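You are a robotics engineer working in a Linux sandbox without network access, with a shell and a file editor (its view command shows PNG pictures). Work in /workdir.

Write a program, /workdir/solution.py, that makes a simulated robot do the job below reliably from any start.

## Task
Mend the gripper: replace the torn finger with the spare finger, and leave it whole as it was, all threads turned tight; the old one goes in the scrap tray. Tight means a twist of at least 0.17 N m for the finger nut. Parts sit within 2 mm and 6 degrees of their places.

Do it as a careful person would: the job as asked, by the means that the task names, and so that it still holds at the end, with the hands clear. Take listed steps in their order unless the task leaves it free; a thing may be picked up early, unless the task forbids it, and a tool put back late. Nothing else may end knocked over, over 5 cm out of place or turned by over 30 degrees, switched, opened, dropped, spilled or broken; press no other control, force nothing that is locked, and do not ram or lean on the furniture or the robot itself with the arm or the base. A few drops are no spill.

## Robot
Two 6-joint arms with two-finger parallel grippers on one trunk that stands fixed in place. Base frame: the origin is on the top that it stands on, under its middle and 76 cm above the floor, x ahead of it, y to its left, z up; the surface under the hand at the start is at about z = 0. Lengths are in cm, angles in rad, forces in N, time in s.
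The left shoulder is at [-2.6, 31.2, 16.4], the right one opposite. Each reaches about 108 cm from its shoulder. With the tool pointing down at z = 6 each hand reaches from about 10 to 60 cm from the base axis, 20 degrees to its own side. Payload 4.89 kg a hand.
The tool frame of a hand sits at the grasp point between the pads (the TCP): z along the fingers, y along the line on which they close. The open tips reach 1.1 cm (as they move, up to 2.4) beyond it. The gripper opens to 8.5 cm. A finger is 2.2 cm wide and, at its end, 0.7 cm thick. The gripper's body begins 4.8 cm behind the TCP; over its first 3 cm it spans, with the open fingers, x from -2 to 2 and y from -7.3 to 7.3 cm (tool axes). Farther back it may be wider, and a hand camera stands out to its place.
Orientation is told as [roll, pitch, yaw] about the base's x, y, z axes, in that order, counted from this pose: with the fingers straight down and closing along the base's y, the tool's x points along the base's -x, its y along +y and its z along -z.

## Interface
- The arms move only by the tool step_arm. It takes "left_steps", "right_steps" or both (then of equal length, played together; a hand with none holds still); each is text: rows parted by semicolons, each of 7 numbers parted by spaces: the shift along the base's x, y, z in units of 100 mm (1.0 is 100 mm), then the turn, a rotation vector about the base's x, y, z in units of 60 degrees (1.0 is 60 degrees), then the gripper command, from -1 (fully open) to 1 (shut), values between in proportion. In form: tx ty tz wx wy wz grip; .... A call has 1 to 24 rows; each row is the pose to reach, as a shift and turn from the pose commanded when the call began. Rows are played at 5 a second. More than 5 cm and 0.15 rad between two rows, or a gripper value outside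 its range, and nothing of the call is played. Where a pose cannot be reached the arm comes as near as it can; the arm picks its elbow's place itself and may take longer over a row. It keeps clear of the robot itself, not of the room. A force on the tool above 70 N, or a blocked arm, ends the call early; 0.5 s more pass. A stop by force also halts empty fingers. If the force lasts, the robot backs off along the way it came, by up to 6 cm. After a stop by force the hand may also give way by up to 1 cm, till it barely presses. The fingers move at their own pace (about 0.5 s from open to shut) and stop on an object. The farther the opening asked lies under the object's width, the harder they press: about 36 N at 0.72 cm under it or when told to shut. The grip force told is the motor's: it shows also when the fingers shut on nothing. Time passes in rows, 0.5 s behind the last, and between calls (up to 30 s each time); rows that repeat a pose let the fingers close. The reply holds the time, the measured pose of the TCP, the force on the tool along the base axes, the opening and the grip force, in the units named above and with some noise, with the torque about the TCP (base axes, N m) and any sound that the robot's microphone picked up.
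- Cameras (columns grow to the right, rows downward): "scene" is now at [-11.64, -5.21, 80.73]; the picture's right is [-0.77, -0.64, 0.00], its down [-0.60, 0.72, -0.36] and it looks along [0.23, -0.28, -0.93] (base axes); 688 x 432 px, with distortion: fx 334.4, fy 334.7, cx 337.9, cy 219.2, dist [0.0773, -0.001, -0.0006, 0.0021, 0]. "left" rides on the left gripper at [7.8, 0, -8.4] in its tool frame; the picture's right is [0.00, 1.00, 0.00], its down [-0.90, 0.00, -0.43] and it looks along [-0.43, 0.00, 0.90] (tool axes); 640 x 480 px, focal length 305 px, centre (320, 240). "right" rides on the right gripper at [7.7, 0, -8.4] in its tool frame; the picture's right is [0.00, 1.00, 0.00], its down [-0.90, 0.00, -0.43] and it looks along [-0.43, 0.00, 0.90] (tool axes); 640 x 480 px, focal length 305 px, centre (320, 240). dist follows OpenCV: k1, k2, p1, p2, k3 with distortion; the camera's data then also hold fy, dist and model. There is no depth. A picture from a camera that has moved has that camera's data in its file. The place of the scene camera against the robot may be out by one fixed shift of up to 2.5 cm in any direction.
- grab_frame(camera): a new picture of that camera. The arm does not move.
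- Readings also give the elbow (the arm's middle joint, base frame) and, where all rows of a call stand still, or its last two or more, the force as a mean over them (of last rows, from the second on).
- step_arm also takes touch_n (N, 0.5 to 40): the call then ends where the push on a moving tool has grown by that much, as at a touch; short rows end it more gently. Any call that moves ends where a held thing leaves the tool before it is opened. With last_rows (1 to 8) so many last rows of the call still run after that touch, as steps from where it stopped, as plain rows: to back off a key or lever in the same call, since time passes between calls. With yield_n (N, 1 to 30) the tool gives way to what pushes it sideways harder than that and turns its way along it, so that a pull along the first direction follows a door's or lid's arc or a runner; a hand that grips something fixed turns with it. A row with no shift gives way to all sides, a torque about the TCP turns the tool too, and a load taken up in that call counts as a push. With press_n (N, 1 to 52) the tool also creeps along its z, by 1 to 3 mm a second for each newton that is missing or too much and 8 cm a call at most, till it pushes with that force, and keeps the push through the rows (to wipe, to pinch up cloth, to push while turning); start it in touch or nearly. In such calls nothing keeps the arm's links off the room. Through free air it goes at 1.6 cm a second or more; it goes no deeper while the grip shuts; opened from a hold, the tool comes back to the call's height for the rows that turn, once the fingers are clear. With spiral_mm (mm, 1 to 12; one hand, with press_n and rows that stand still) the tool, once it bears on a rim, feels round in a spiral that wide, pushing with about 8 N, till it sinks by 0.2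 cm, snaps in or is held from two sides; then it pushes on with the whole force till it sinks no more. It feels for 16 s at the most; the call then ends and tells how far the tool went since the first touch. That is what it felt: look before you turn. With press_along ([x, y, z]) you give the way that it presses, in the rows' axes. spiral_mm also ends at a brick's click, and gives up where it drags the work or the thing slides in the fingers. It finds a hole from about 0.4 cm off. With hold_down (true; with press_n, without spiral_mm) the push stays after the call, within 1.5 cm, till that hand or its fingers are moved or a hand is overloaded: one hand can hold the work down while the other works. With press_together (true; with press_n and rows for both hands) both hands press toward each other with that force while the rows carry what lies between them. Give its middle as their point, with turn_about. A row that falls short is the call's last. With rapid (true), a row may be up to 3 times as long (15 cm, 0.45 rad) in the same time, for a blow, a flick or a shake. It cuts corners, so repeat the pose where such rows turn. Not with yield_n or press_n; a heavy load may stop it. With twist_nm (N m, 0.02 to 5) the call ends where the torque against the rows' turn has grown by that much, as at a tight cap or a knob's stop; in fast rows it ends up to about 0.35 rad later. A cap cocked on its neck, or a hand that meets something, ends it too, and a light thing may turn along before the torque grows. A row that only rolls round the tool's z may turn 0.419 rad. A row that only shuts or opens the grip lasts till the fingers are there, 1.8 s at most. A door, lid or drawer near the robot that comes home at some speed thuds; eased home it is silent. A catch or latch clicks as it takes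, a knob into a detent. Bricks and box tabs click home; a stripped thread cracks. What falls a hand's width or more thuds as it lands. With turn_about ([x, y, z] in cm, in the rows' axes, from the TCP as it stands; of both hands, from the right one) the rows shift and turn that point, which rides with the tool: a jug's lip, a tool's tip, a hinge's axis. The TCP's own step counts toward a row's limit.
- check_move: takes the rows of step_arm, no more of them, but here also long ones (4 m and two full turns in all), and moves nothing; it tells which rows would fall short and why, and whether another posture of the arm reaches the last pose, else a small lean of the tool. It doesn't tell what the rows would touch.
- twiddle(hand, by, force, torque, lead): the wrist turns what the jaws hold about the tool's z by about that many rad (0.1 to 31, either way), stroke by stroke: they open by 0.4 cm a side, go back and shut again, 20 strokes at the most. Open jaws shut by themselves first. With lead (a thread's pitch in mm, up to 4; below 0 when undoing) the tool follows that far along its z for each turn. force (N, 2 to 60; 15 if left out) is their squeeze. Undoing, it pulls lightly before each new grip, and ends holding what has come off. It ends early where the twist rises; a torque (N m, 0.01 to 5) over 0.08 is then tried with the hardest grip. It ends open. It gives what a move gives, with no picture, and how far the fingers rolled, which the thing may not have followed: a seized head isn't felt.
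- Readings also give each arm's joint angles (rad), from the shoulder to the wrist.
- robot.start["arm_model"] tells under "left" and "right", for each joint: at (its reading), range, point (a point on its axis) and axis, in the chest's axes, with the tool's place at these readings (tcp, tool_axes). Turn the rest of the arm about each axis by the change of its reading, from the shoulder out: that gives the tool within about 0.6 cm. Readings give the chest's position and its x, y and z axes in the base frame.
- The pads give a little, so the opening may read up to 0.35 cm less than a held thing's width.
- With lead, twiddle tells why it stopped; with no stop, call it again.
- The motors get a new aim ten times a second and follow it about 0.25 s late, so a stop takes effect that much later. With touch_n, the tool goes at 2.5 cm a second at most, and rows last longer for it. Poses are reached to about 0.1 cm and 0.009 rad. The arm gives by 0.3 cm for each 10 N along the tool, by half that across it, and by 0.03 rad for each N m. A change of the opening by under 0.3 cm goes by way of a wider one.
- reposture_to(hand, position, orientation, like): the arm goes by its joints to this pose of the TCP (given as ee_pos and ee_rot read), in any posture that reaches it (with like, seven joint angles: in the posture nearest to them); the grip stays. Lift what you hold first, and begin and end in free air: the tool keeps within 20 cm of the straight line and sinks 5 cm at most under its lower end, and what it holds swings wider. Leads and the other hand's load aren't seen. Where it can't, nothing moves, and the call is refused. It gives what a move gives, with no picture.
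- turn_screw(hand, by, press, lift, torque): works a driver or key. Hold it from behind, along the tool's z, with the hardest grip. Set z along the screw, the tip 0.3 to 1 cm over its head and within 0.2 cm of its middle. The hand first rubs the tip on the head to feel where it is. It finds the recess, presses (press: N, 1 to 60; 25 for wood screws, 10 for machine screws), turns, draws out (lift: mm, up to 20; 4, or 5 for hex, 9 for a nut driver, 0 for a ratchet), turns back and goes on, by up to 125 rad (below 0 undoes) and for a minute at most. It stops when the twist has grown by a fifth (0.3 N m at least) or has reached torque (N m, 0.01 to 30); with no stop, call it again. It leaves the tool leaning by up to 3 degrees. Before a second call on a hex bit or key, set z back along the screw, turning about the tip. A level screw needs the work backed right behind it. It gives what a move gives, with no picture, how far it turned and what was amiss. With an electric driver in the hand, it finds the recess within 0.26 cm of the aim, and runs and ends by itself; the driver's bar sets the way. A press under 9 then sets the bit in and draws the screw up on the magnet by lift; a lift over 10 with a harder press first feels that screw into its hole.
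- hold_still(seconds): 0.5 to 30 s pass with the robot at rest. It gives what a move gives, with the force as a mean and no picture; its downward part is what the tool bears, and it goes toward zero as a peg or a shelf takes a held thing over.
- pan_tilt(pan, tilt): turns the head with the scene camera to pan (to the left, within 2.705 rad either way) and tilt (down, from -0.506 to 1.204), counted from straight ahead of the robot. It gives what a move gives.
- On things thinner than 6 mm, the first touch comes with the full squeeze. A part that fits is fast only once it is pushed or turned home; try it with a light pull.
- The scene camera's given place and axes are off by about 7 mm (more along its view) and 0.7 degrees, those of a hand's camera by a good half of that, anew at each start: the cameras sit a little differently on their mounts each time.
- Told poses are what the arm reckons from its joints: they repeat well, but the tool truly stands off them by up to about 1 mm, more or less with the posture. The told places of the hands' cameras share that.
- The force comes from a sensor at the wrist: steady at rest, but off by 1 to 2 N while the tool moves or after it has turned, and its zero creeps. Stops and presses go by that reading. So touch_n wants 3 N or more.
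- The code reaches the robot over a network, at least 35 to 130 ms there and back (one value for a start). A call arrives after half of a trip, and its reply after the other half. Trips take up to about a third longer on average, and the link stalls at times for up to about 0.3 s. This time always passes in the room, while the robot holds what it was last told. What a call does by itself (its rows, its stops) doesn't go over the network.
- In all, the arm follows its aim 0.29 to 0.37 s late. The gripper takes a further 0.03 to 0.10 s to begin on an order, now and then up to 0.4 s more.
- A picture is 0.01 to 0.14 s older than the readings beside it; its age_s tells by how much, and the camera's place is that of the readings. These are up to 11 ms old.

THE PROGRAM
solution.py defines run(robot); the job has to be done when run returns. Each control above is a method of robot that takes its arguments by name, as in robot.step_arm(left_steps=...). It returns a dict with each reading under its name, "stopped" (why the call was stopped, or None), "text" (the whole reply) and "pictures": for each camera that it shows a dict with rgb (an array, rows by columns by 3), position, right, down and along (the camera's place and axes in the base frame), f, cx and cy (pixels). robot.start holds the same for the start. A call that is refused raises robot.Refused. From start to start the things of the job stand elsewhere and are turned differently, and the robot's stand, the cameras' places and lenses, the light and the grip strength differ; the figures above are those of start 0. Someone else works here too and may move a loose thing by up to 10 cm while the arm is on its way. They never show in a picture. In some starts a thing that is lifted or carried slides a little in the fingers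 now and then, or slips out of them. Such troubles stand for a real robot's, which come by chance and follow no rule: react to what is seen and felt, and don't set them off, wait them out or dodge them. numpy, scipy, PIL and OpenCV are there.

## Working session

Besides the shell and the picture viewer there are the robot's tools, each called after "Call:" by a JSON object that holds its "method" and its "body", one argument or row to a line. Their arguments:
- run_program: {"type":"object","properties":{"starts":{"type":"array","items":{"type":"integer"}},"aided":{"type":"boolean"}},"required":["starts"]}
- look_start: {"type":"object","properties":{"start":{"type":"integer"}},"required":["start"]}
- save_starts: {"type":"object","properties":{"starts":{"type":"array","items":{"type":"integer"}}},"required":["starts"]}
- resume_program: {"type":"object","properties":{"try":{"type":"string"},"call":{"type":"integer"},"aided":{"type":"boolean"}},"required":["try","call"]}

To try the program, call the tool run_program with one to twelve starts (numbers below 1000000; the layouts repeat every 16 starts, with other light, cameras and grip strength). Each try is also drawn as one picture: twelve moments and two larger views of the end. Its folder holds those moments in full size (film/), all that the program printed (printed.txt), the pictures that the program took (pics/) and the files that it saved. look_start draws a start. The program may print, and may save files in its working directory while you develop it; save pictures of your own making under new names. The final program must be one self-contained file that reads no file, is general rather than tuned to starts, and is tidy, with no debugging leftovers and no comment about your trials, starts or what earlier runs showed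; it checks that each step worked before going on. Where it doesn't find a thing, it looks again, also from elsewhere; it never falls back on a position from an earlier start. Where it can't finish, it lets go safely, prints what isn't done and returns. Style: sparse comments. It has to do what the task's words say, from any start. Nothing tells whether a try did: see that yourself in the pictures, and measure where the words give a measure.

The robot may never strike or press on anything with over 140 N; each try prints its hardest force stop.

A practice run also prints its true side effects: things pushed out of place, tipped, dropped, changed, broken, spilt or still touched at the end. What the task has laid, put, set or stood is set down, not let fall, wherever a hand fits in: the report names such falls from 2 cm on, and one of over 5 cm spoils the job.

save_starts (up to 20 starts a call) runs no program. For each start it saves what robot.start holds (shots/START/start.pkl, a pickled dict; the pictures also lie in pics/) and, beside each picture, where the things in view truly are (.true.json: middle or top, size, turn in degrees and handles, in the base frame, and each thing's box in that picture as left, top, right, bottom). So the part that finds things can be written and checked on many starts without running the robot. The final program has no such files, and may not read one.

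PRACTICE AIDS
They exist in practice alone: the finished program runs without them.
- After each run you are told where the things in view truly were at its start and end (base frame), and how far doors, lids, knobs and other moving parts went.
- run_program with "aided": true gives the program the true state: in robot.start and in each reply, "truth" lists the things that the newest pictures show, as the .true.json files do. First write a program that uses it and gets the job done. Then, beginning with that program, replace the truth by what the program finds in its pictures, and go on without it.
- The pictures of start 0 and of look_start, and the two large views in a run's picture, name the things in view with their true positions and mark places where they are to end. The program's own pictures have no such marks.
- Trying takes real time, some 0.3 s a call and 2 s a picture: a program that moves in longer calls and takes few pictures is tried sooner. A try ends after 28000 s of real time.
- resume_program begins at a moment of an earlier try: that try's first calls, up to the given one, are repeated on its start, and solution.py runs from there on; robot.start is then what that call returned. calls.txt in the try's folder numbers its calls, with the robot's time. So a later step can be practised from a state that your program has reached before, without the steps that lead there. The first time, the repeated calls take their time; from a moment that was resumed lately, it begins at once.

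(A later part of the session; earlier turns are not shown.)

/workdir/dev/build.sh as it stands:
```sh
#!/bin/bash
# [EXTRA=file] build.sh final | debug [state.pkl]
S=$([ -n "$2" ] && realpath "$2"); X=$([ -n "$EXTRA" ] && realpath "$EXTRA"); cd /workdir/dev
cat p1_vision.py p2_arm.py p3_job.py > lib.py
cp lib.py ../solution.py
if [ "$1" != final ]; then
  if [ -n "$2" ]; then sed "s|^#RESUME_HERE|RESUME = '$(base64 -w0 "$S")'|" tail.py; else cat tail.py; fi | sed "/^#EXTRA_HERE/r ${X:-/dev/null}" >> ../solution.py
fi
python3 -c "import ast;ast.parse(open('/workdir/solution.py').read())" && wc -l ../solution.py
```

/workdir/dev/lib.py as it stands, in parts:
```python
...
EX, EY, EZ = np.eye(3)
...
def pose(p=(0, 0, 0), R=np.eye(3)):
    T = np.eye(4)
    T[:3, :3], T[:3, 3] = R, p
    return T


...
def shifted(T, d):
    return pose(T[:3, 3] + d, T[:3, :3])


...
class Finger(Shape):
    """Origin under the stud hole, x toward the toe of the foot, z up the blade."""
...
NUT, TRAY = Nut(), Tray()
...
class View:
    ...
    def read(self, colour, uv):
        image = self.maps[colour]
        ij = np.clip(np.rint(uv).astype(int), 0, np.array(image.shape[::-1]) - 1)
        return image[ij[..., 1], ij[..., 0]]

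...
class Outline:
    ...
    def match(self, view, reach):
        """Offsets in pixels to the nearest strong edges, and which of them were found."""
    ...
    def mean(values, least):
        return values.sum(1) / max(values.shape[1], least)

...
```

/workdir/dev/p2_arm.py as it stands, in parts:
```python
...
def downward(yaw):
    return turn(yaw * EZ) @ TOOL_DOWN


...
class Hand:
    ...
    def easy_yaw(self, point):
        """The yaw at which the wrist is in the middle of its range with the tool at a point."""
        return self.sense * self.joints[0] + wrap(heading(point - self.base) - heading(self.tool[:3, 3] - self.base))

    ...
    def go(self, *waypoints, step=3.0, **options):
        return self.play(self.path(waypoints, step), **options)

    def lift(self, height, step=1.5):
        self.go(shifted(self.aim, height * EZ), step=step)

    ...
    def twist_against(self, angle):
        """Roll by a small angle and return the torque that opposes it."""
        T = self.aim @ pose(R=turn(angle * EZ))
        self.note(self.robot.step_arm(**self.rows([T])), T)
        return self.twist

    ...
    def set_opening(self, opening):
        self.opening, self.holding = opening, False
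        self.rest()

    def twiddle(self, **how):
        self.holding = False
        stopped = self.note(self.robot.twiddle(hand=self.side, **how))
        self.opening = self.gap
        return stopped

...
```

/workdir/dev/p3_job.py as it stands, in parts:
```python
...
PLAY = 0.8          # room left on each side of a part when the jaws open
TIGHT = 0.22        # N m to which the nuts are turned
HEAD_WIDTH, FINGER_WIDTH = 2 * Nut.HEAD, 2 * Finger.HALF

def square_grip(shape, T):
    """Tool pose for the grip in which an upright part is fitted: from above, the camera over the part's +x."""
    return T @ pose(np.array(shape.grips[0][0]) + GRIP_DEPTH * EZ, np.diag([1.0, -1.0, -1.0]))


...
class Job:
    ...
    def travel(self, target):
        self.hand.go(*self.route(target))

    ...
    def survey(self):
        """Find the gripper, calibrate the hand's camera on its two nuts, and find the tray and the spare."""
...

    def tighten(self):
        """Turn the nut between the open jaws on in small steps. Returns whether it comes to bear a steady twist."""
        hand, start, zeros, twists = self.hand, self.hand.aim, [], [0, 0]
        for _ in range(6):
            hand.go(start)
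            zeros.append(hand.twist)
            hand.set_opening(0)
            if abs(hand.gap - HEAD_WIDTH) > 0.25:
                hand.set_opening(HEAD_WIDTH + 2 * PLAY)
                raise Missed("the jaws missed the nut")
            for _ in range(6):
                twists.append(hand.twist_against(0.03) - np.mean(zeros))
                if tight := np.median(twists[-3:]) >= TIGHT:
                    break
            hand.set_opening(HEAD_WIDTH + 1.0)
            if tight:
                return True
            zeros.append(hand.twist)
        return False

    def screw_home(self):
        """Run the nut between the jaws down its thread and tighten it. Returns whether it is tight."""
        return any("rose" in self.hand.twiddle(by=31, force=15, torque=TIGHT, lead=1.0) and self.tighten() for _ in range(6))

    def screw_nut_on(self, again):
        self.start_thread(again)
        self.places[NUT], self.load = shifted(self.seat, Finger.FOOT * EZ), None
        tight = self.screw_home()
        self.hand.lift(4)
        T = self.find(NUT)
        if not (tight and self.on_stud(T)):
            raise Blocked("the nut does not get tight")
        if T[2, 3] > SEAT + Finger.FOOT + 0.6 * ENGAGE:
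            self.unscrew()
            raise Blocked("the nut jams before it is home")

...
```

```bash
cd /workdir; for s in 104 105 109 112; do echo "--- $s"; grep -n -B1 -A12 'rose' runs/020_start$s/log.txt | grep -E 'twid|step' | head -9 | cut -c1-190; ls runs/020_start$s | grep state | tr '\n' ' '; done
```

```text
--- 104
169-[131] 455.1 twid l [14.01, -17.12, 11.11] [0.002, 0.003, 2.499] gap 3.28 F [-0.13, 0.19, 0.48] M [0.0, -0.09, -0.01] left 31 15 0.22 1.0  
170:[132] 522.2 twid l [14.03, -17.14, 11.06] [0.0, -0.002, -1.016] gap 3.28 F [-1.74, 0.81, 1.98] M [-0.09, -0.23, -0.06] left 31 15 0.22 1.0 the twist at the wrist rose to the torque asked
171-[133] 523.3 step l [14.03, -17.14, 11.06] [0.0, -0.002, -1.016] gap 3.28 F [-2.03, 0.9, 2.01] M [-0.11, -0.26, -0.05]  
172-[134] 525.2 step l [14.03, -17.14, 11.08] [0.0, -0.002, -1.017] gap 2.24 F [-1.58, 1.13, 2.45] M [-0.09, -0.21, -0.09]  
173-[135] 526.2 step l [14.03, -17.14, 11.08] [0.0, -0.002, -1.035] gap 2.24 F [-1.6, 1.2, 2.4] M [-0.1, -0.19, 0.18]  
174-[136] 527.1 step l [14.04, -17.14, 11.08] [0.0, -0.001, -1.065] gap 2.24 F [-2.3, 1.0, 2.6] M [-0.02, -0.53, 0.1]  
175-[137] 528.0 step l [14.03, -17.14, 11.08] [0.0, -0.002, -1.096] gap 2.24 F [-0.5, 1.1, 2.8] M [0.12, -0.32, 0.18]  
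176-[138] 529.9 step l [14.03, -17.14, 11.08] [0.0, -0.002, -1.105] gap 3.28 F [-1.47, 0.42, 1.25] M [0.0, -0.13, -0.05]  
178-[139] 531.4 step l [14.02, -17.12, 15.04] [0.0, -0.002, -1.105] gap 3.28 F [-1.0, 0.6, 1.2] M [-0.03, -0.1, -0.05]  
state_106.pkl state_142.pkl state_171.pkl state_22.pkl state_41.pkl state_61.pkl --- 105
315-[241] 540.2 twid l [13.98, -17.15, 11.16] [-0.005, 0.0, 2.503] gap 3.4 F [-0.15, 0.38, -1.12] M [-0.06, 0.03, 0.0] left 31 15 0.22 1.0  
316:[242] 616.6 twid l [13.98, -17.1, 11.0] [0.009, 0.019, -2.51] gap 3.32 F [0.16, 0.31, -1.16] M [-0.07, 0.03, 0.02] left 31 15 0.22 1.0 the twist at the wrist rose to the torque asked for
317-[243] 617.6 step l [13.98, -17.1, 11.0] [0.009, 0.019, -2.51] gap 3.32 F [0.09, 0.4, -1.2] M [-0.02, 0.03, 0.03]  
318-[244] 619.5 step l [13.98, -17.1, 11.02] [0.009, 0.019, -2.51] gap 2.24 F [0.3, 0.5, -0.74] M [-0.04, 0.05, 0.0]  
319-[245] 620.3 step l [13.98, -17.1, 11.02] [0.009, 0.019, -2.532] gap 2.24 F [-0.2, 0.3, -0.7] M [-0.06, -0.02, 0.23]  
320-[246] 621.2 step l [13.99, -17.1, 11.02] [0.009, 0.018, -2.562] gap 2.24 F [0.7, -1.4, -0.8] M [0.01, 0.03, 0.23]  
321-[247] 622.0 step l [13.99, -17.1, 11.02] [0.007, 0.017, -2.592] gap 2.24 F [-0.1, 0.3, -0.6] M [-0.04, 0.02, 0.23]  
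322-[248] 622.9 step l [14.0, -17.1, 11.02] [0.007, 0.017, -2.622] gap 2.24 F [0.4, -1.3, -1.0] M [0.0, 0.06, 0.25]  
323-[249] 623.7 step l [14.0, -17.09, 11.02] [0.005, 0.017, -2.653] gap 2.28 F [0.6, -1.4, -0.9] M [0.07, 0.1, 0.22]  
state_135.pkl state_167.pkl state_179.pkl state_22.pkl state_223.pkl state_274.pkl state_378.pkl state_41.pkl state_61.pkl state_74.pkl --- 109
271-[191] 530.0 twid l [13.99, -17.01, 11.23] [-0.002, 0.002, 2.51] gap 3.33 F [-0.23, 0.0, 0.0] M [0.02, -0.04, 0.01] left 31 15 0.22 1.0  
272:[192] 594.2 twid l [14.01, -17.05, 11.1] [0.011, 0.014, -1.012] gap 3.33 F [-1.05, 0.51, 1.48] M [-0.07, -0.16, -0.01] left 31 15 0.22 1.0 the twist at the wrist rose to the torque asked
273-[193] 595.2 step l [14.01, -17.05, 11.1] [0.011, 0.014, -1.012] gap 3.33 F [-1.17, 0.56, 1.53] M [-0.08, -0.19, -0.01]  
274-[194] 597.1 step l [14.01, -17.05, 11.12] [0.011, 0.014, -1.012] gap 2.28 F [-1.34, 0.66, 2.06] M [-0.12, -0.21, -0.01]  
275-[195] 597.9 step l [14.01, -17.05, 11.12] [0.01, 0.014, -1.033] gap 2.28 F [-2.0, -0.2, 1.7] M [-0.14, -0.22, 0.19]  
276-[196] 598.7 step l [14.01, -17.05, 11.12] [0.01, 0.012, -1.065] gap 2.28 F [-1.1, -0.1, 1.3] M [-0.09, -0.17, 0.15]  
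277-[197] 599.6 step l [14.01, -17.05, 11.12] [0.009, 0.012, -1.098] gap 2.28 F [-0.6, 1.4, 1.9] M [-0.12, -0.11, 0.2]  
278-[198] 600.4 step l [14.01, -17.05, 11.12] [0.009, 0.012, -1.124] gap 2.28 F [-1.6, 0.1, 1.0] M [-0.09, -0.26, 0.15]  
279-[199] 601.2 step l [14.02, -17.06, 11.12] [0.007, 0.01, -1.161] gap 2.24 F [-0.8, 1.1, 1.5] M [-0.12, -0.09, 0.17]  
state_112.pkl state_130.pkl state_147.pkl state_160.pkl state_173.pkl state_22.pkl state_247.pkl state_322.pkl state_41.pkl state_61.pkl --- 112
148-[112] 431.1 twid l [14.0, -22.1, 11.19] [-0.007, -0.004, 2.347] gap 3.4 F [0.16, 0.8, -0.1] M [-0.12, 0.01, 0.01] left 31 15 0.22 1.0  
149:[113] 507.1 twid l [14.02, -22.14, 10.95] [0.01, 0.014, -1.033] gap 3.4 F [-0.91, 4.02, 1.18] M [-0.65, -0.11, 0.02] left 31 15 0.22 1.0 the twist at the wrist rose to the torque asked f
150-[114] 508.3 step l [14.02, -22.14, 10.95] [0.01, 0.014, -1.033] gap 3.4 F [-1.06, 3.91, 1.19] M [-0.6, -0.15, 0.02]  
151-[115] 510.2 step l [14.02, -22.14, 10.96] [0.009, 0.015, -1.033] gap 2.26 F [-0.86, 3.83, 1.47] M [-0.61, 0.08, 0.06]  
152-[116] 511.1 step l [14.02, -22.14, 10.96] [0.009, 0.014, -1.053] gap 2.26 F [-0.3, 4.3, 1.4] M [-0.56, -0.02, 0.34]  
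153-[117] 512.0 step l [14.03, -22.14, 10.96] [0.007, 0.014, -1.084] gap 2.26 F [-1.3, 4.1, 1.4] M [-0.51, -0.34, 0.26]  
154-[118] 513.9 step l [14.02, -22.14, 10.95] [0.007, 0.014, -1.094] gap 3.29 F [-1.02, 3.5, 0.69] M [-0.49, -0.15, 0.02]  
156-[119] 515.4 step l [14.02, -22.11, 14.91] [0.007, 0.012, -1.095] gap 3.33 F [0.2, 3.8, 0.4] M [-0.58, 0.02, 0.01]  
158-[121] 520.6 step l [13.93, -17.86, 15.21] [0.003, 0.002, 1.574] gap 3.29 F [-3.6, 12.2, 2.9] M [-1.85, -0.5, 0.12]  
state_122.pkl state_159.pkl state_22.pkl state_41.pkl state_61.pkl state_94.pkl 
```

```bash
cd /workdir; python3 - <<'E'
import re,glob,numpy as np
for f in sorted(glob.glob('runs/020*/log.txt')):
    z=[];t=[]
    for l in open(f):
        m=re.match(r'\[\d+\] ([\d.]+) step l \[.*?\] \[(.*?)\] gap ([\d.]+) F \[.*?\] M \[(.*?)\]',l)
        if m and float(m[3])>3.1 and max(abs(x) for x in eval(m[2])[:2])<0.05: z.append(eval(m[4])[2]); t.append(float(m[1]))
    z=np.array(z); n=len(z)//3
    print(f[5:17],len(z),'mean %.3f sd %.3f'%(z.mean(),z.std()),'thirds',np.round([z[:n].mean(),z[n:2*n].mean(),z[2*n:].mean()],3))
E
grep -c . runs/020_start105/calls.txt; tail -3 runs/020_start105/calls.txt | cut -c1-300
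```

```text
020_start104 41 mean -0.003 sd 0.048 thirds [ 0.008 -0.003 -0.014]
020_start105 74 mean -0.002 sd 0.036 thirds [-0.011  0.015 -0.011]
020_start106 49 mean -0.005 sd 0.014 thirds [-0.009  0.    -0.006]
020_start107 46 mean 0.005 sd 0.041 thirds [-0.009  0.024 -0.   ]
020_start109 69 mean -0.002 sd 0.017 thirds [-0.002  0.003 -0.008]
020_start110 46 mean -0.005 sd 0.049 thirds [ 0.008 -0.015 -0.009]
020_start111 44 mean -0.002 sd 0.015 thirds [-0.004 -0.004  0.001]
020_start112 42 mean -0.002 sd 0.030 thirds [-0.007  0.001 -0.   ]
020_start113 67 mean -0.004 sd 0.036 thirds [ 0.005 -0.017 -0.   ]
020_start114 40 mean -0.007 sd 0.019 thirds [-0.007 -0.013 -0.001]
385
383 790.6 s step_arm
384 790.7 s grab_frame
385 797.8 s step_arm
```

```bash
cd /workdir; sed -n '138,215p' runs/020_start112/log.txt | grep -E '^\[.*(step|twid)' | cut -c1-170 | awk 'NR<20 || NR>38'; python3 - <<'E'
import re,glob,numpy as np
for f in sorted(glob.glob('runs/020*/log.txt')+glob.glob('runs/016*/log.txt')):
    out=[]
    for l in open(f):
        m=re.match(r'\[(\d+)\] ([\d.]+) (?:step|twid) l (\[.*?\]) (\[.*?\]) gap ([\d.]+) F (\[.*?\]) M \[(.*?)\]',l)
        if m and np.linalg.norm(eval(m[6]))>6: out.append(f"{m[1]}:{np.linalg.norm(eval(m[6])):.0f}@z{eval(m[3])[2]:.0f}")
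    print(f[5:17],*out[:14])
E
```

```text
[106] 359.3 step l [13.99, -22.16, 13.27] [-0.002, -0.002, 1.578] gap 2.29 F [-0.7, -0.1, -0.9] M [0.02, -0.09, -0.02]  
[108] 361.5 step l [13.99, -22.14, 12.1] [-0.002, -0.002, 1.578] gap 2.29 F [-1.0, 0.1, -0.6] M [-0.01, -0.14, -0.03]  
[109] 363.4 step l [14.01, -22.17, 11.56] [-0.002, -0.002, 1.578] gap 2.29 F [0.3, 0.3, 0.5] M [-0.03, 0.01, 0.0] 3 stopped in row 7 (left hand): TOUCH 
[110] 367.9 step l [14.08, -22.11, 11.46] [-0.003, 0.002, 2.859] gap 2.29 F [6.2, -9.9, 1.1] M [1.9, 0.45, -0.07] 3  
[111] 369.7 step l [14.08, -22.11, 11.46] [-0.001, 0.002, 2.861] gap 2.29 F [0.7, 0.3, -0.3] M [-0.02, 0.01, -0.03] 5 stopped in row 6 (left hand): TOUCH 
[112] 431.1 twid l [14.0, -22.1, 11.19] [-0.007, -0.004, 2.347] gap 3.4 F [0.16, 0.8, -0.1] M [-0.12, 0.01, 0.01] left 31 15 0.22 1.0  
[113] 507.1 twid l [14.02, -22.14, 10.95] [0.01, 0.014, -1.033] gap 3.4 F [-0.91, 4.02, 1.18] M [-0.65, -0.11, 0.02] left 31 15 0.22 1.0 the twist at the wrist rose to th
[114] 508.3 step l [14.02, -22.14, 10.95] [0.01, 0.014, -1.033] gap 3.4 F [-1.06, 3.91, 1.19] M [-0.6, -0.15, 0.02]  
[115] 510.2 step l [14.02, -22.14, 10.96] [0.009, 0.015, -1.033] gap 2.26 F [-0.86, 3.83, 1.47] M [-0.61, 0.08, 0.06]  
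[116] 511.1 step l [14.02, -22.14, 10.96] [0.009, 0.014, -1.053] gap 2.26 F [-0.3, 4.3, 1.4] M [-0.56, -0.02, 0.34]  
[117] 512.0 step l [14.03, -22.14, 10.96] [0.007, 0.014, -1.084] gap 2.26 F [-1.3, 4.1, 1.4] M [-0.51, -0.34, 0.26]  
[118] 513.9 step l [14.02, -22.14, 10.95] [0.007, 0.014, -1.094] gap 3.29 F [-1.02, 3.5, 0.69] M [-0.49, -0.15, 0.02]  
[119] 515.4 step l [14.02, -22.11, 14.91] [0.007, 0.012, -1.095] gap 3.33 F [0.2, 3.8, 0.4] M [-0.58, 0.02, 0.01]  
[121] 520.6 step l [13.93, -17.86, 15.21] [0.003, 0.002, 1.574] gap 3.29 F [-3.6, 12.2, 2.9] M [-1.85, -0.5, 0.12]  
[124] 526.3 step l [13.99, -10.77, 15.03] [-0.002, 0.002, -1.192] gap 3.92 F [-0.8, 3.1, 0.6] M [-0.48, -0.12, 0.03]  
[125] 527.9 step l [14.01, -9.86, 14.99] [0.004, -0.004, -1.569] gap 3.92 F [-0.4, 2.4, 0.2] M [-0.36, -0.05, 0.01]  
[126] 530.6 step l [14.02, -9.88, 10.81] [0.004, -0.002, -1.569] gap 3.89 F [-0.4, 0.0, 0.7] M [0.0, -0.05, 0.01] 5  
[127] 531.7 step l [14.02, -9.88, 10.82] [0.004, -0.002, -1.569] gap 3.89 F [-0.31, 0.07, 0.79] M [-0.01, -0.02, 0.01]  
[128] 533.8 step l [14.01, -9.88, 10.84] [0.004, -0.004, -1.569] gap 2.29 F [-0.51, 0.01, 1.39] M [0.02, -0.02, 0.01]  
[148] 556.9 step l [14.01, -9.9, 10.84] [0.003, -0.005, -1.62] gap 2.26 F [-0.6, 0.0, 3.4] M [0.02, -0.04, 0.18]  
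[149] 557.8 step l [14.01, -9.89, 10.84] [0.003, -0.005, -1.653] gap 2.26 F [0.4, -0.3, 0.4] M [0.04, -0.04, 0.18]  
[150] 558.7 step l [14.02, -9.89, 10.84] [0.003, -0.005, -1.682] gap 2.26 F [-0.5, 0.2, 1.4] M [0.08, 0.07, 0.21]  
[151] 559.6 step l [14.02, -9.89, 10.84] [0.003, -0.005, -1.712] gap 2.26 F [-0.8, 0.4, 0.7] M [-0.02, -0.14, 0.2]  
[152] 560.5 step l [14.01, -9.9, 10.84] [0.004, -0.002, -1.741] gap 2.26 F [0.3, -1.2, 0.3] M [0.04, -0.13, 0.16]  
[153] 562.5 step l [14.02, -9.89, 10.83] [0.005, 0.0, -1.749] gap 3.29 F [-0.43, -0.17, 0.5] M [0.03, -0.04, 0.02]  
[154] 563.8 step l [14.01, -9.9, 10.83] [0.006, 0.0, -1.573] gap 3.29 F [0.2, 0.1, 0.1] M [-0.01, 0.01, 0.0]  
[155] 565.7 step l [14.01, -9.9, 10.84] [0.006, -0.001, -1.573] gap 2.29 F [-0.3, 0.03, 0.66] M [0.01, -0.01, 0.06]  
[156] 566.6 step l [14.01, -9.9, 10.84] [0.004, -0.002, -1.59] gap 2.29 F [-0.7, 0.3, 0.1] M [-0.07, -0.07, 0.24]  
[157] 567.5 step l [14.01, -9.89, 10.84] [0.005, -0.002, -1.62] gap 2.29 F [-1.1, -0.3, 0.0] M [0.01, -0.01, 0.23]  
[158] 569.4 step l [14.01, -9.89, 10.84] [0.006, -0.001, -1.63] gap 3.33 F [-0.1, -0.13, 0.04] M [0.02, -0.02, -0.01]  
[159] 570.9 step l [14.0, -9.89, 14.8] [0.006, -0.001, -1.63] gap 3.33 F [-0.1, -0.1, -0.4] M [0.02, -0.01, -0.01]  
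[161] 572.7 step l [11.48, -0.72, 14.96] [-0.003, 0.0, -1.943] gap 3.33 F [0.5, -1.0, -0.5] M [0.17, 0.06, -0.02]  
[164] 574.1 step l [11.72, -0.89, 14.93] [-0.004, 0.002, -1.887] gap 3.33 F [0.2, -1.2, -0.3] M [0.17, 0.02, -0.01]  
[166] 581.7 step l [11.7, -0.86, 22.93] [-0.004, 0.002, -1.887] gap 3.33 F [0.4, -0.9, -0.1] M [0.13, 0.07, -0.01]  
016_start12/ 125:8@z11
016_start3/l 109:9@z11
016_start4/l
016_start5/l 99:6@z14
016_start6/l 117:6@z11
016_start7/l 9:7@z19 12:9@z25 15:9@z29 24:6@z15 59:8@z15 62:14@z15 65:14@z15 69:16@z9 131:6@z8 162:16@z14 164:16@z13 181:12@z7 214:10@z12 215:10@z17
020_start104 12:6@z25 129:7@z11 141:8@z15
020_start105
020_start106 110:8@z11 123:7@z15 153:6@z11
020_start107 11:7@z25 82:10@z11 83:12@z9 103:12@z9 142:11@z11 162:11@z15
020_start109 67:7@z11 68:7@z9 189:6@z11 246:7@z15
020_start110 100:6@z11
020_start111
020_start112 9:6@z19 12:8@z25 15:7@z29 110:12@z11 121:13@z15
020_start113 12:6@z25 141:10@z11 165:8@z15 166:10@z15
020_start114 8:6@z19 11:7@z25 154:10@z11 167:12@z15
```

```bash
cd /workdir; grep -E '^\[(5[0-9]|6[0-9]|7[0-5])\].*(step|twid)' runs/016_start7/log.txt | cut -c1-170; echo;  grep -E '^\[([1-9]|1[0-9]|2[0-9])\].*(step|twid) l' runs/020_start112/log.txt | cut -c1-170
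```

```text
[50] 266.4 step l [13.71, -7.04, 18.4] [0.002, 0.007, 1.567] gap 0.0 F [-0.1, 0.0, 0.7] M [-0.04, 0.01, 0.0] stopped in row 6 (left hand): the held thing left the tool 
[51] 268.0 step l [13.72, -7.2, 22.56] [0.004, 0.007, 1.567] gap 3.48 F [-0.2, 0.0, 0.3] M [0.0, -0.03, 0.0]  
[53] 270.6 step l [14.02, 10.78, 14.97] [0.004, 0.002, 1.199] gap 3.48 F [0.6, 0.4, 0.5] M [-0.07, 0.07, 0.01]  
[56] 272.4 step l [13.54, 10.97, 14.95] [0.004, 0.002, 1.358] gap 3.48 F [0.7, 0.0, 0.4] M [-0.01, 0.09, 0.01]  
[59] 279.4 step l [16.2, 7.03, 14.91] [0.002, -0.002, -0.14] gap 3.48 F [4.0, 3.7, 5.3] M [-0.55, 0.62, 0.02]  
[62] 285.3 step l [12.18, 4.11, 14.93] [-0.002, 0.002, -1.749] gap 3.48 F [7.8, 6.5, 9.5] M [-0.97, 1.19, 0.04]  
[65] 291.4 step l [12.69, -14.71, 15.0] [-0.005, 0.004, -1.873] gap 3.48 F [8.3, 6.7, 9.3] M [-1.03, 1.26, 0.03]  
[69] 300.5 step l [8.06, -17.52, 8.56] [-0.005, 0.157, 2.882] gap 2.88 F [8.8, 6.9, 11.3] M [-0.98, 1.58, -0.15]  
[71] 303.7 step l [8.09, -17.39, 4.37] [-0.005, 0.157, 2.883] gap 2.88 F [0.1, -0.3, 0.1] M [0.04, 0.01, 0.01] 5  
[72] 305.9 step l [8.1, -17.38, 4.37] [0.003, 0.155, 2.883] gap 1.27 F [0.1, -0.44, -0.19] M [0.05, 0.01, 0.02]  

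[6] 14.3 step l [22.0, -12.01, 29.99] [0.0, -0.002, 0.0] gap 8.51 F [0.2, 0.0, 0.1] M [0.0, 0.04, 0.0]  
[9] 18.2 step l [12.98, -21.01, 18.62] [0.001, 0.002, -1.789] gap 8.51 F [1.5, -5.8, -1.1] M [0.87, 0.2, -0.05]  
[12] 21.9 step l [10.38, -15.17, 24.56] [0.0, -0.002, 2.89] gap 8.51 F [2.1, -7.6, -2.4] M [1.14, 0.29, -0.07]  
[15] 25.0 step l [12.58, -18.3, 28.61] [0.002, -0.002, -2.191] gap 8.51 F [1.0, -6.2, -1.9] M [0.92, 0.14, -0.06]  
[18] 29.9 step l [19.0, -15.14, 18.59] [-0.003, 0.002, 0.206] gap 8.51 F [-0.9, 0.5, 0.4] M [-0.1, -0.13, 0.0]  
[21] 55.6 step l [14.02, -17.79, 15.25] [-0.002, -0.004, 1.574] gap 8.51 F [-0.8, 5.7, 1.0] M [-0.86, -0.1, 0.03]  
[24] 57.1 step l [13.99, -22.18, 14.95] [0.001, 0.002, 1.573] gap 3.92 F [-1.3, 5.3, 0.7] M [-0.82, -0.16, 0.05]  
[25] 60.0 step l [14.01, -22.13, 10.79] [0.001, 0.002, 1.573] gap 3.92 F [-0.3, -0.7, 0.1] M [0.12, -0.04, 0.0] 5  
[26] 62.0 step l [14.01, -22.13, 10.82] [0.001, 0.002, 1.573] gap 2.29 F [-0.56, -0.23, 1.18] M [0.07, -0.1, 0.0]  
[28] 135.9 twid l [13.99, -22.09, 11.05] [-0.009, -0.005, 1.4] gap 3.4 F [-0.13, -1.29, 0.0] M [0.24, -0.01, -0.01] left -31 20 0.5 -1.0  
[29] 211.2 twid l [14.0, -22.11, 11.3] [-0.001, -0.007, 1.4] gap 3.4 F [-0.32, -1.21, 0.23] M [0.18, -0.08, 0.0] left -31 20 0.5 -1.0  
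```

```bash
cd /workdir; cat > dev/extra_curve.py <<'E'
def _work2(job):
    job.todo = ['a']*4; job.survey(); hand = job.hand
    tool = square_grip(NUT, shifted(job.sound, Finger.FOOT * EZ)); hand.opening = HEAD_WIDTH + 2 * PLAY
    job.travel(shifted(tool, 4.2 * EZ)); hand.go(tool, step=0.5, touch_n=5)
    def yaw(): return [x['yaw'] for x in hand.robot.grab_frame(camera='left')['truth'] if x['name'] == 'finger nut' and x['centre'][1] > job.centre[1]]
    z = hand.twist
    hand.set_opening(0); g = hand.robot.hold_still(seconds=0.5)['left_grasp_force']; out = []
    for k in range(28):
        out.append(f"{100*(hand.twist_against(0.03)):.0f}")
        if k % 4 == 3: out.append(str(yaw()))
    print('##', z, g, *out)
    out = []
    for k in range(6):
        out.append(f"{100*(hand.twist_against(0.1)):.0f}")
        if k % 2 == 1: out.append(str(yaw()))
    print('## big', *out)
    hand.set_opening(HEAD_WIDTH + 1); hand.go(tool)
    for t in (0.26, 0.3, 0.35):
        print('##', t, hand.twiddle(by=6, force=15, torque=t, lead=1.0), yaw())
    hand.lift(6)
Job.work = _work2
E
EXTRA=dev/extra_curve.py dev/build.sh debug
```

```text
1585 ../solution.py
```

Call:
{"method": "run_program", "body": {
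  "starts": [105,109,104],
  "aided": true
}}

```text
start 105: the program ran to its end; ended at 162 s after 81 calls; force stops 0; side effects: none; picture: runs/021_start105/film.png
truly, at the start (base frame, cm): gripper finger middle [14.0, -7.0, 9.0], turned 90.0 degrees; spare finger middle [10.5, -23.4, 2.4], turned 171.0 degrees; finger nut middle [14.0, -4.9, 9.0], turned -90.0 degrees; finger nut middle [14.0, -17.1, 9.0], turned -90.0 degrees; torn finger middle [14.0, -15.1, 9.0], turned -90.0 degrees; scrap top [12.8, 7.5, 0.4], turned -90.0 degrees; flux remover bottle trigger middle [29.0, -50.9, 18.0], turned to -0.0 degrees (shut 0.0, open 20.0); yellow jar lid middle [51.2, 0.6, 8.5], turned -90.0 degrees; flux remover bottle middle [28.0, -48.0, 11.2], turned 110.0 degrees; washer jar middle [51.2, 0.6, 4.8], turned -90.0 degrees; preheater dial middle [47.3, -45.5, 2.7], turned to 0.0 degrees (shut 0.0, open 180.0); steel washer middle [51.1, 0.5, 1.5], turned -30.0 degrees; coupler pack middle [58.3, -5.4, 2.0], turned -124.0 degrees; pen pot middle [55.0, -17.0, 4.9], turned -90.0 degrees; sticky note pad middle [41.0, 6.1, 0.9], turned -70.0 degrees; parts bag middle [65.6, -9.9, 5.6]
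truly, at the end (base frame, cm): gripper finger middle [14.0, -7.0, 9.0], turned 90.0 degrees; spare finger middle [10.5, -23.4, 2.4], turned 171.0 degrees; finger nut middle [14.0, -4.9, 9.0], turned -119.0 degrees; finger nut middle [14.0, -17.1, 9.0], turned -90.0 degrees; torn finger middle [14.0, -15.1, 9.0], turned -90.0 degrees; scrap top [12.8, 7.5, 0.4], turned -90.0 degrees; eraser middle [25.0, -2.0, 0.6], turned -110.0 degrees; scrap tray middle [12.8, 7.5, 1.4], turned -90.0 degrees; marker pen middle [26.0, -15.0, 0.9], turned -78.0 degrees; sticky note pad middle [41.0, 6.1, 0.9], turned -70.0 degrees; sponge middle [27.0, -32.0, 1.6]; aa battery middle [45.0, -14.8, 0.7], turned 0.0 degrees; aa battery middle [44.6, -18.2, 0.7], turned 5.0 degrees; yellow pencil middle [46.4, 7.4, 0.4], turned -92.0 degrees; aa battery middle [44.2, -21.2, 0.7], turned 10.0 degrees; yellow jar lid middle [51.2, 0.6, 8.5], turned -90.0 degrees
truly, parts that move: flux remover bottle trigger turns from 0 (shut) to 20 (open) degrees: -0 at the start, -0 to -0 on the way, -0 at the end; preheater dial turns from 0 (shut) to 180 (open) degrees: 0 at the start, 0 to 0 on the way, 0 at the end
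## 1.6528889809212598e-05 23.6 6 10 9 9 [-96.0] 12 16 9 12 [-103.0] 17 13 13 12 [-104.0] 12 17 16 15 [-106.0] 12 17 19 22 [-110.0] 22 21 15 18 [-112.0] 17 17 18 14 [-113.0]
## big 14 24 [-113.0] 22 17 [-114.0] 9 23 [-114.0]
## 0.26 the twist at the wrist rose to the torque asked for [-115.0]
## 0.3  [-118.0]
## 0.35 it turns too hard, or the strokes slip, at about 0.31 N m [-119.0]

start 109: the program ran to its end; ended at 171 s after 81 calls; force stops 0; side effects: none; picture: runs/021_start109/film.png
truly, at the start (base frame, cm): gripper finger middle [14.0, -6.9, 9.0], turned 90.0 degrees; spare finger middle [5.6, -9.0, 2.4], turned 153.0 degrees; finger nut middle [14.0, -4.9, 9.0], turned -90.0 degrees; finger nut middle [14.0, -17.1, 9.0], turned -90.0 degrees; torn finger middle [14.0, -15.1, 9.0], turned -90.0 degrees; scrap top [13.9, 3.2, 0.4], turned -96.0 degrees; yellow jar lid middle [51.2, 0.6, 8.5], turned -90.0 degrees; washer jar middle [51.2, 0.6, 4.8], turned -90.0 degrees; parts bag middle [65.6, -9.8, 5.6]; flux remover bottle trigger middle [29.0, -50.9, 18.0], turned to -0.0 degrees (shut 0.0, open 20.0); coupler pack middle [58.3, -5.4, 2.0], turned -124.0 degrees; parts carton middle [65.2, -3.4, 4.6], turned -124.0 degrees; parts bag middle [69.3, -0.7, 4.2]; steel washer middle [51.1, 0.5, 1.5], turned -30.0 degrees; belt pack middle [64.1, 3.3, 2.0], turned -123.0 degrees; pen pot middle [55.0, -17.0, 4.9], turned -90.0 degrees
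truly, at the end (base frame, cm): gripper finger middle [14.0, -6.9, 9.0], turned 90.0 degrees; spare finger middle [5.6, -9.0, 2.4], turned 153.0 degrees; finger nut middle [14.0, -4.9, 9.0], turned -122.0 degrees; finger nut middle [14.0, -17.1, 9.0], turned -90.0 degrees; torn finger middle [14.0, -15.1, 9.0], turned -90.0 degrees; scrap top [13.9, 3.2, 0.4], turned -96.0 degrees; scrap tray middle [13.9, 3.2, 1.4], turned -96.0 degrees; eraser middle [25.0, -2.0, 0.6], turned -110.0 degrees; marker pen middle [26.0, -15.0, 0.9], turned -78.0 degrees; sticky note pad middle [41.0, 6.1, 0.9], turned -70.0 degrees; sponge middle [27.0, -32.0, 1.6]; aa battery middle [44.6, -18.2, 0.7], turned 5.0 degrees; yellow pencil middle [46.4, 7.4, 0.4], turned -92.0 degrees; aa battery middle [44.3, -21.2, 0.7], turned 10.0 degrees; yellow jar lid middle [51.2, 0.6, 8.5], turned -90.0 degrees; circuit board middle [39.0, -29.0, 0.7], turned -84.0 degrees
truly, parts that move: flux remover bottle trigger turns from 0 (shut) to 20 (open) degrees: -0 at the start, -0 to -0 on the way, -0 at the end
## 7.944033916867149e-05 28.6 2 10 6 11 [-97.0] 12 12 15 16 [-103.0] 15 17 17 14 [-107.0] 16 13 12 14 [-108.0] 17 18 20 23 [-110.0] 25 26 21 21 [-113.0] 22 22 21 18 [-115.0]
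## big 15 18 [-115.0] 25 21 [-116.0] 13 19 [-116.0]
## 0.26 the twist at the wrist rose to the torque asked for [-116.0]
## 0.3 the twist at the wrist rose to the torque asked for [-119.0]
## 0.35  [-122.0]

start 104: the program ran to its end; ended at 130 s after 81 calls; force stops 0; side effects: none; picture: runs/021_start104/film.png
truly, at the start (base frame, cm): gripper finger middle [14.0, -7.0, 9.0], turned 90.0 degrees; spare finger middle [12.1, -22.9, 2.4], turned 177.0 degrees; finger nut middle [14.0, -4.9, 9.0], turned -90.0 degrees; finger nut middle [14.0, -17.1, 9.0], turned -90.0 degrees; torn finger middle [14.0, -15.1, 9.0], turned -90.0 degrees; scrap top [12.8, 7.5, 0.4], turned -90.0 degrees; flux remover bottle trigger middle [29.0, -50.9, 18.0], turned to -0.0 degrees (shut 0.0, open 20.0); yellow jar lid middle [51.2, 0.6, 8.5], turned -90.0 degrees; washer jar middle [51.2, 0.6, 4.8], turned -90.0 degrees; aa battery middle [45.0, -14.8, 0.7], turned 0.0 degrees; flux remover bottle middle [28.0, -48.0, 11.2], turned 110.0 degrees; sticky note pad middle [41.0, 6.1, 0.9], turned -70.0 degrees; steel washer middle [51.1, 0.5, 1.5], turned -30.0 degrees; aa battery middle [44.6, -18.2, 0.7], turned 5.0 degrees; pen pot middle [55.0, -17.0, 4.9], turned -90.0 degrees; eraser middle [25.0, -2.0, 0.6], turned -110.0 degrees
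truly, at the end (base frame, cm): gripper finger middle [14.0, -7.0, 9.0], turned 90.0 degrees; spare finger middle [12.1, -22.9, 2.4], turned 177.0 degrees; finger nut middle [14.0, -4.9, 9.0], turned -132.0 degrees; finger nut middle [14.0, -17.1, 9.0], turned -90.0 degrees; torn finger middle [14.0, -15.1, 9.0], turned -90.0 degrees; scrap top [12.8, 7.5, 0.4], turned -90.0 degrees; eraser middle [25.0, -2.0, 0.6], turned -110.0 degrees; scrap tray middle [12.8, 7.5, 1.4], turned -90.0 degrees; marker pen middle [26.0, -15.0, 0.9], turned -78.0 degrees; sticky note pad middle [41.0, 6.1, 0.9], turned -70.0 degrees; sponge middle [27.0, -32.0, 1.6]; aa battery middle [45.0, -14.8, 0.7], turned 0.0 degrees; aa battery middle [44.6, -18.2, 0.7], turned 5.0 degrees; yellow pencil middle [46.4, 7.4, 0.4], turned -92.0 degrees; aa battery middle [44.2, -21.2, 0.7], turned 10.0 degrees; yellow jar lid middle [51.2, 0.6, 8.5], turned -90.0 degrees
truly, parts that move: flux remover bottle trigger turns from 0 (shut) to 20 (open) degrees: -0 at the start, -0 to -0 on the way, -0 at the end
## 0.009739400719310011 41.3 8 10 8 12 [-97.0] 15 14 15 19 [-104.0] 20 25 28 28 [-110.0] 23 30 24 35 [-116.0] 29 25 36 35 [-119.0] 30 28 28 33 [-121.0] 40 38 39 30 [-125.0]
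## big 53 45 [-131.0] 39 29 [-131.0] 44 48 [-132.0]
## 0.26 the twist at the wrist rose to the torque asked for [-132.0]
## 0.3 the twist at the wrist rose to the torque asked for [-132.0]
## 0.35 the twist at the wrist rose to the torque asked for [-132.0]
```

```bash
cd /workdir; python3 - <<'E'
p='dev/p3_job.py'; s=open(p).read()
s=s.replace('''TIGHT = 0.22        # N m to which the nuts are turned
''','''TIGHT = 0.17        # N m that a nut has to bear
''')
a=s.index('    def tighten(self):'); b=s.index('    def screw_nut_on(self, again):')
s=s[:a]+'''    def tighten(self):
        """Turn the nut between the open jaws on in small steps. Returns whether it comes to bear a steady twist."""
        hand, twists, steady = self.hand, [0, 0], 0
        zero = np.mean([hand.twist_against(0) for _ in range(4)])
        hand.set_opening(0)
        while abs(hand.gap - HEAD_WIDTH) < 0.25 and steady < 1.2 * TIGHT and len(twists) < 30:
            twists.append(hand.twist_against(0.03) - zero)
            steady = max(steady, np.median(twists[-3:]))
        hand.set_opening(HEAD_WIDTH + 1.0)
        return steady > TIGHT

    def screw_home(self):
        """Run the nut between the jaws down its thread and tighten it. Returns whether it is tight."""
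        hand = self.hand
        for strokes in range(6):
            if hand.twiddle(by=31, force=15, torque=1.5 * TIGHT, lead=1.0) or strokes > 1:
                hand.go(pose(hand.aim[:3, 3], downward(hand.easy_yaw(hand.aim[:3, 3]))))
                if self.tighten():
                    return True
        return False

'''+s[b:]
s=s.replace("for strokes in range(6):","for run_down in range(6):").replace("or strokes > 1:","or run_down > 1:")
open(p,'w').write(s)
E
grep -n -B8 -A6 'out of reach' runs/020_start107/log.txt | cut -c1-230 | head -30; echo; grep -n -B12 -A4 'out of reach' runs/020_start113/log.txt | cut -c1-230 | head -30
```

```text
47-[40] check:  row 6 (row 6: the arm would meet the robot's body; short by 0.9 cm and 0.14 rad; no clear posture reaches the last pose from here; it does wit
48-== set_down
49-[43] 243.8 step l [13.88, -29.55, 7.02] [-0.002, 0.007, 0.005] gap 2.27 F [-4.1, -1.9, 1.3] M [0.22, -0.4, -0.05]  
50-[44] pic nut [13.9, -29.5, 5.2] -1.0 0
51-   spot_in_hand (0.6s): [-0.293  0.     3.657] pitch -2.0 merit 1.37 guess [-0.293  0.     3.657] pitch -2.0
52-   check_load (0.7s): False in hand [-0.193 -0.003  3.482] pitch 0.3 -> [ 14.049 -29.559   3.536] yaw -179.8 lean 0.2
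53-[45] 246.7 step l [13.89, -29.58, 4.69] [-0.002, 0.007, 0.007] gap 2.27 F [-0.5, -0.4, -0.5] M [0.05, -0.08, 0.01] 3  
54-[46] 247.9 step l [13.89, -29.58, 4.57] [-0.002, 0.007, 0.007] gap 2.27 F [0.3, 0.1, 0.1] M [-0.02, 0.05, -0.02] 3  
55:!! set_down: Blocked the left arm stopped short (out of reach)
56-[47] 249.4 step l [13.85, -29.63, 7.61] [0.005, 0.005, 0.007] gap 2.27 F [1.1, 0.1, -1.1] M [-0.03, 0.15, -0.03]  
57-[49] check:  row 2, 3, 4, 5 (row 2: the arm would meet the other arm; short by 0.4 cm and 0.105 rad; another posture of the arm reaches the last pose)
58-== set_down
59-[51] 251.4 step l [17.82, -29.05, 6.98] [0.004, 0.005, -0.002] gap 2.27 F [0.1, -0.2, 0.0] M [0.01, -0.01, -0.01]  
60-[52] pic nut [17.8, -29.0, 5.2] -1.0 1
61-   spot_in_hand (0.7s): [-0.293  0.     3.657] pitch -2.0 merit 1.42 guess [-0.293  0.     3.657] pitch -2.0

130-== start_thread
131-== find nut
132-[93] 332.7 step l [7.47, -18.83, 14.98] [0.002, 0.002, 0.934] gap 3.92 F [1.0, 0.4, -1.5] M [-0.08, 0.16, 0.01]  
133-[94] pic nut [8.3, -26.9, 1.6] 55.0 0
134-   spot_part (0.1s): nut 0.93 [  8.228 -26.957   1.687] 0 0 | 0.54 [  8.648 -27.272   1.616] -180 180 | 0.42 [  9.238 -27.586   1.002] -30 78
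135-== fetch nut
136-[95] check:  row 2 (row 2: the arm would meet the other arm; short by 3.9 cm and 0.175 rad; no clear posture reaches the last pose from here; it does with 
137-== grip nut
138-[98] 335.3 step l [8.23, -26.96, 7.7] [0.002, 0.002, 0.785] gap 3.92 F [1.8, 0.7, -1.0] M [-0.12, 0.29, 0.03]  
139-[99] pic 
140-   refit nut 0.91 [  8.258 -27.02    1.713] -135 0
141-[100] 337.7 step l [8.22, -27.02, 5.53] [0.002, 0.002, 0.785] gap 3.92 F [-0.2, -0.2, 0.0] M [0.03, -0.04, 0.0] 5  
142:!! grip: Blocked the left arm stopped short (out of reach)
143:!! fetch: Blocked the left arm stopped short (out of reach)
144:!! start_thread: Blocked the left arm stopped short (out of reach)
145:!! screw_nut_on: Blocked the left arm stopped short (out of reach)
146-== recover
147-[101] 339.3 step l [8.23, -27.02, 9.67] [0.0, 0.003, 0.785] gap 3.92 F [0.1, 0.0, -0.3] M [0.0, 0.0, 0.0]  
148-== screw_nut_on
149-   state 101 again 2
```

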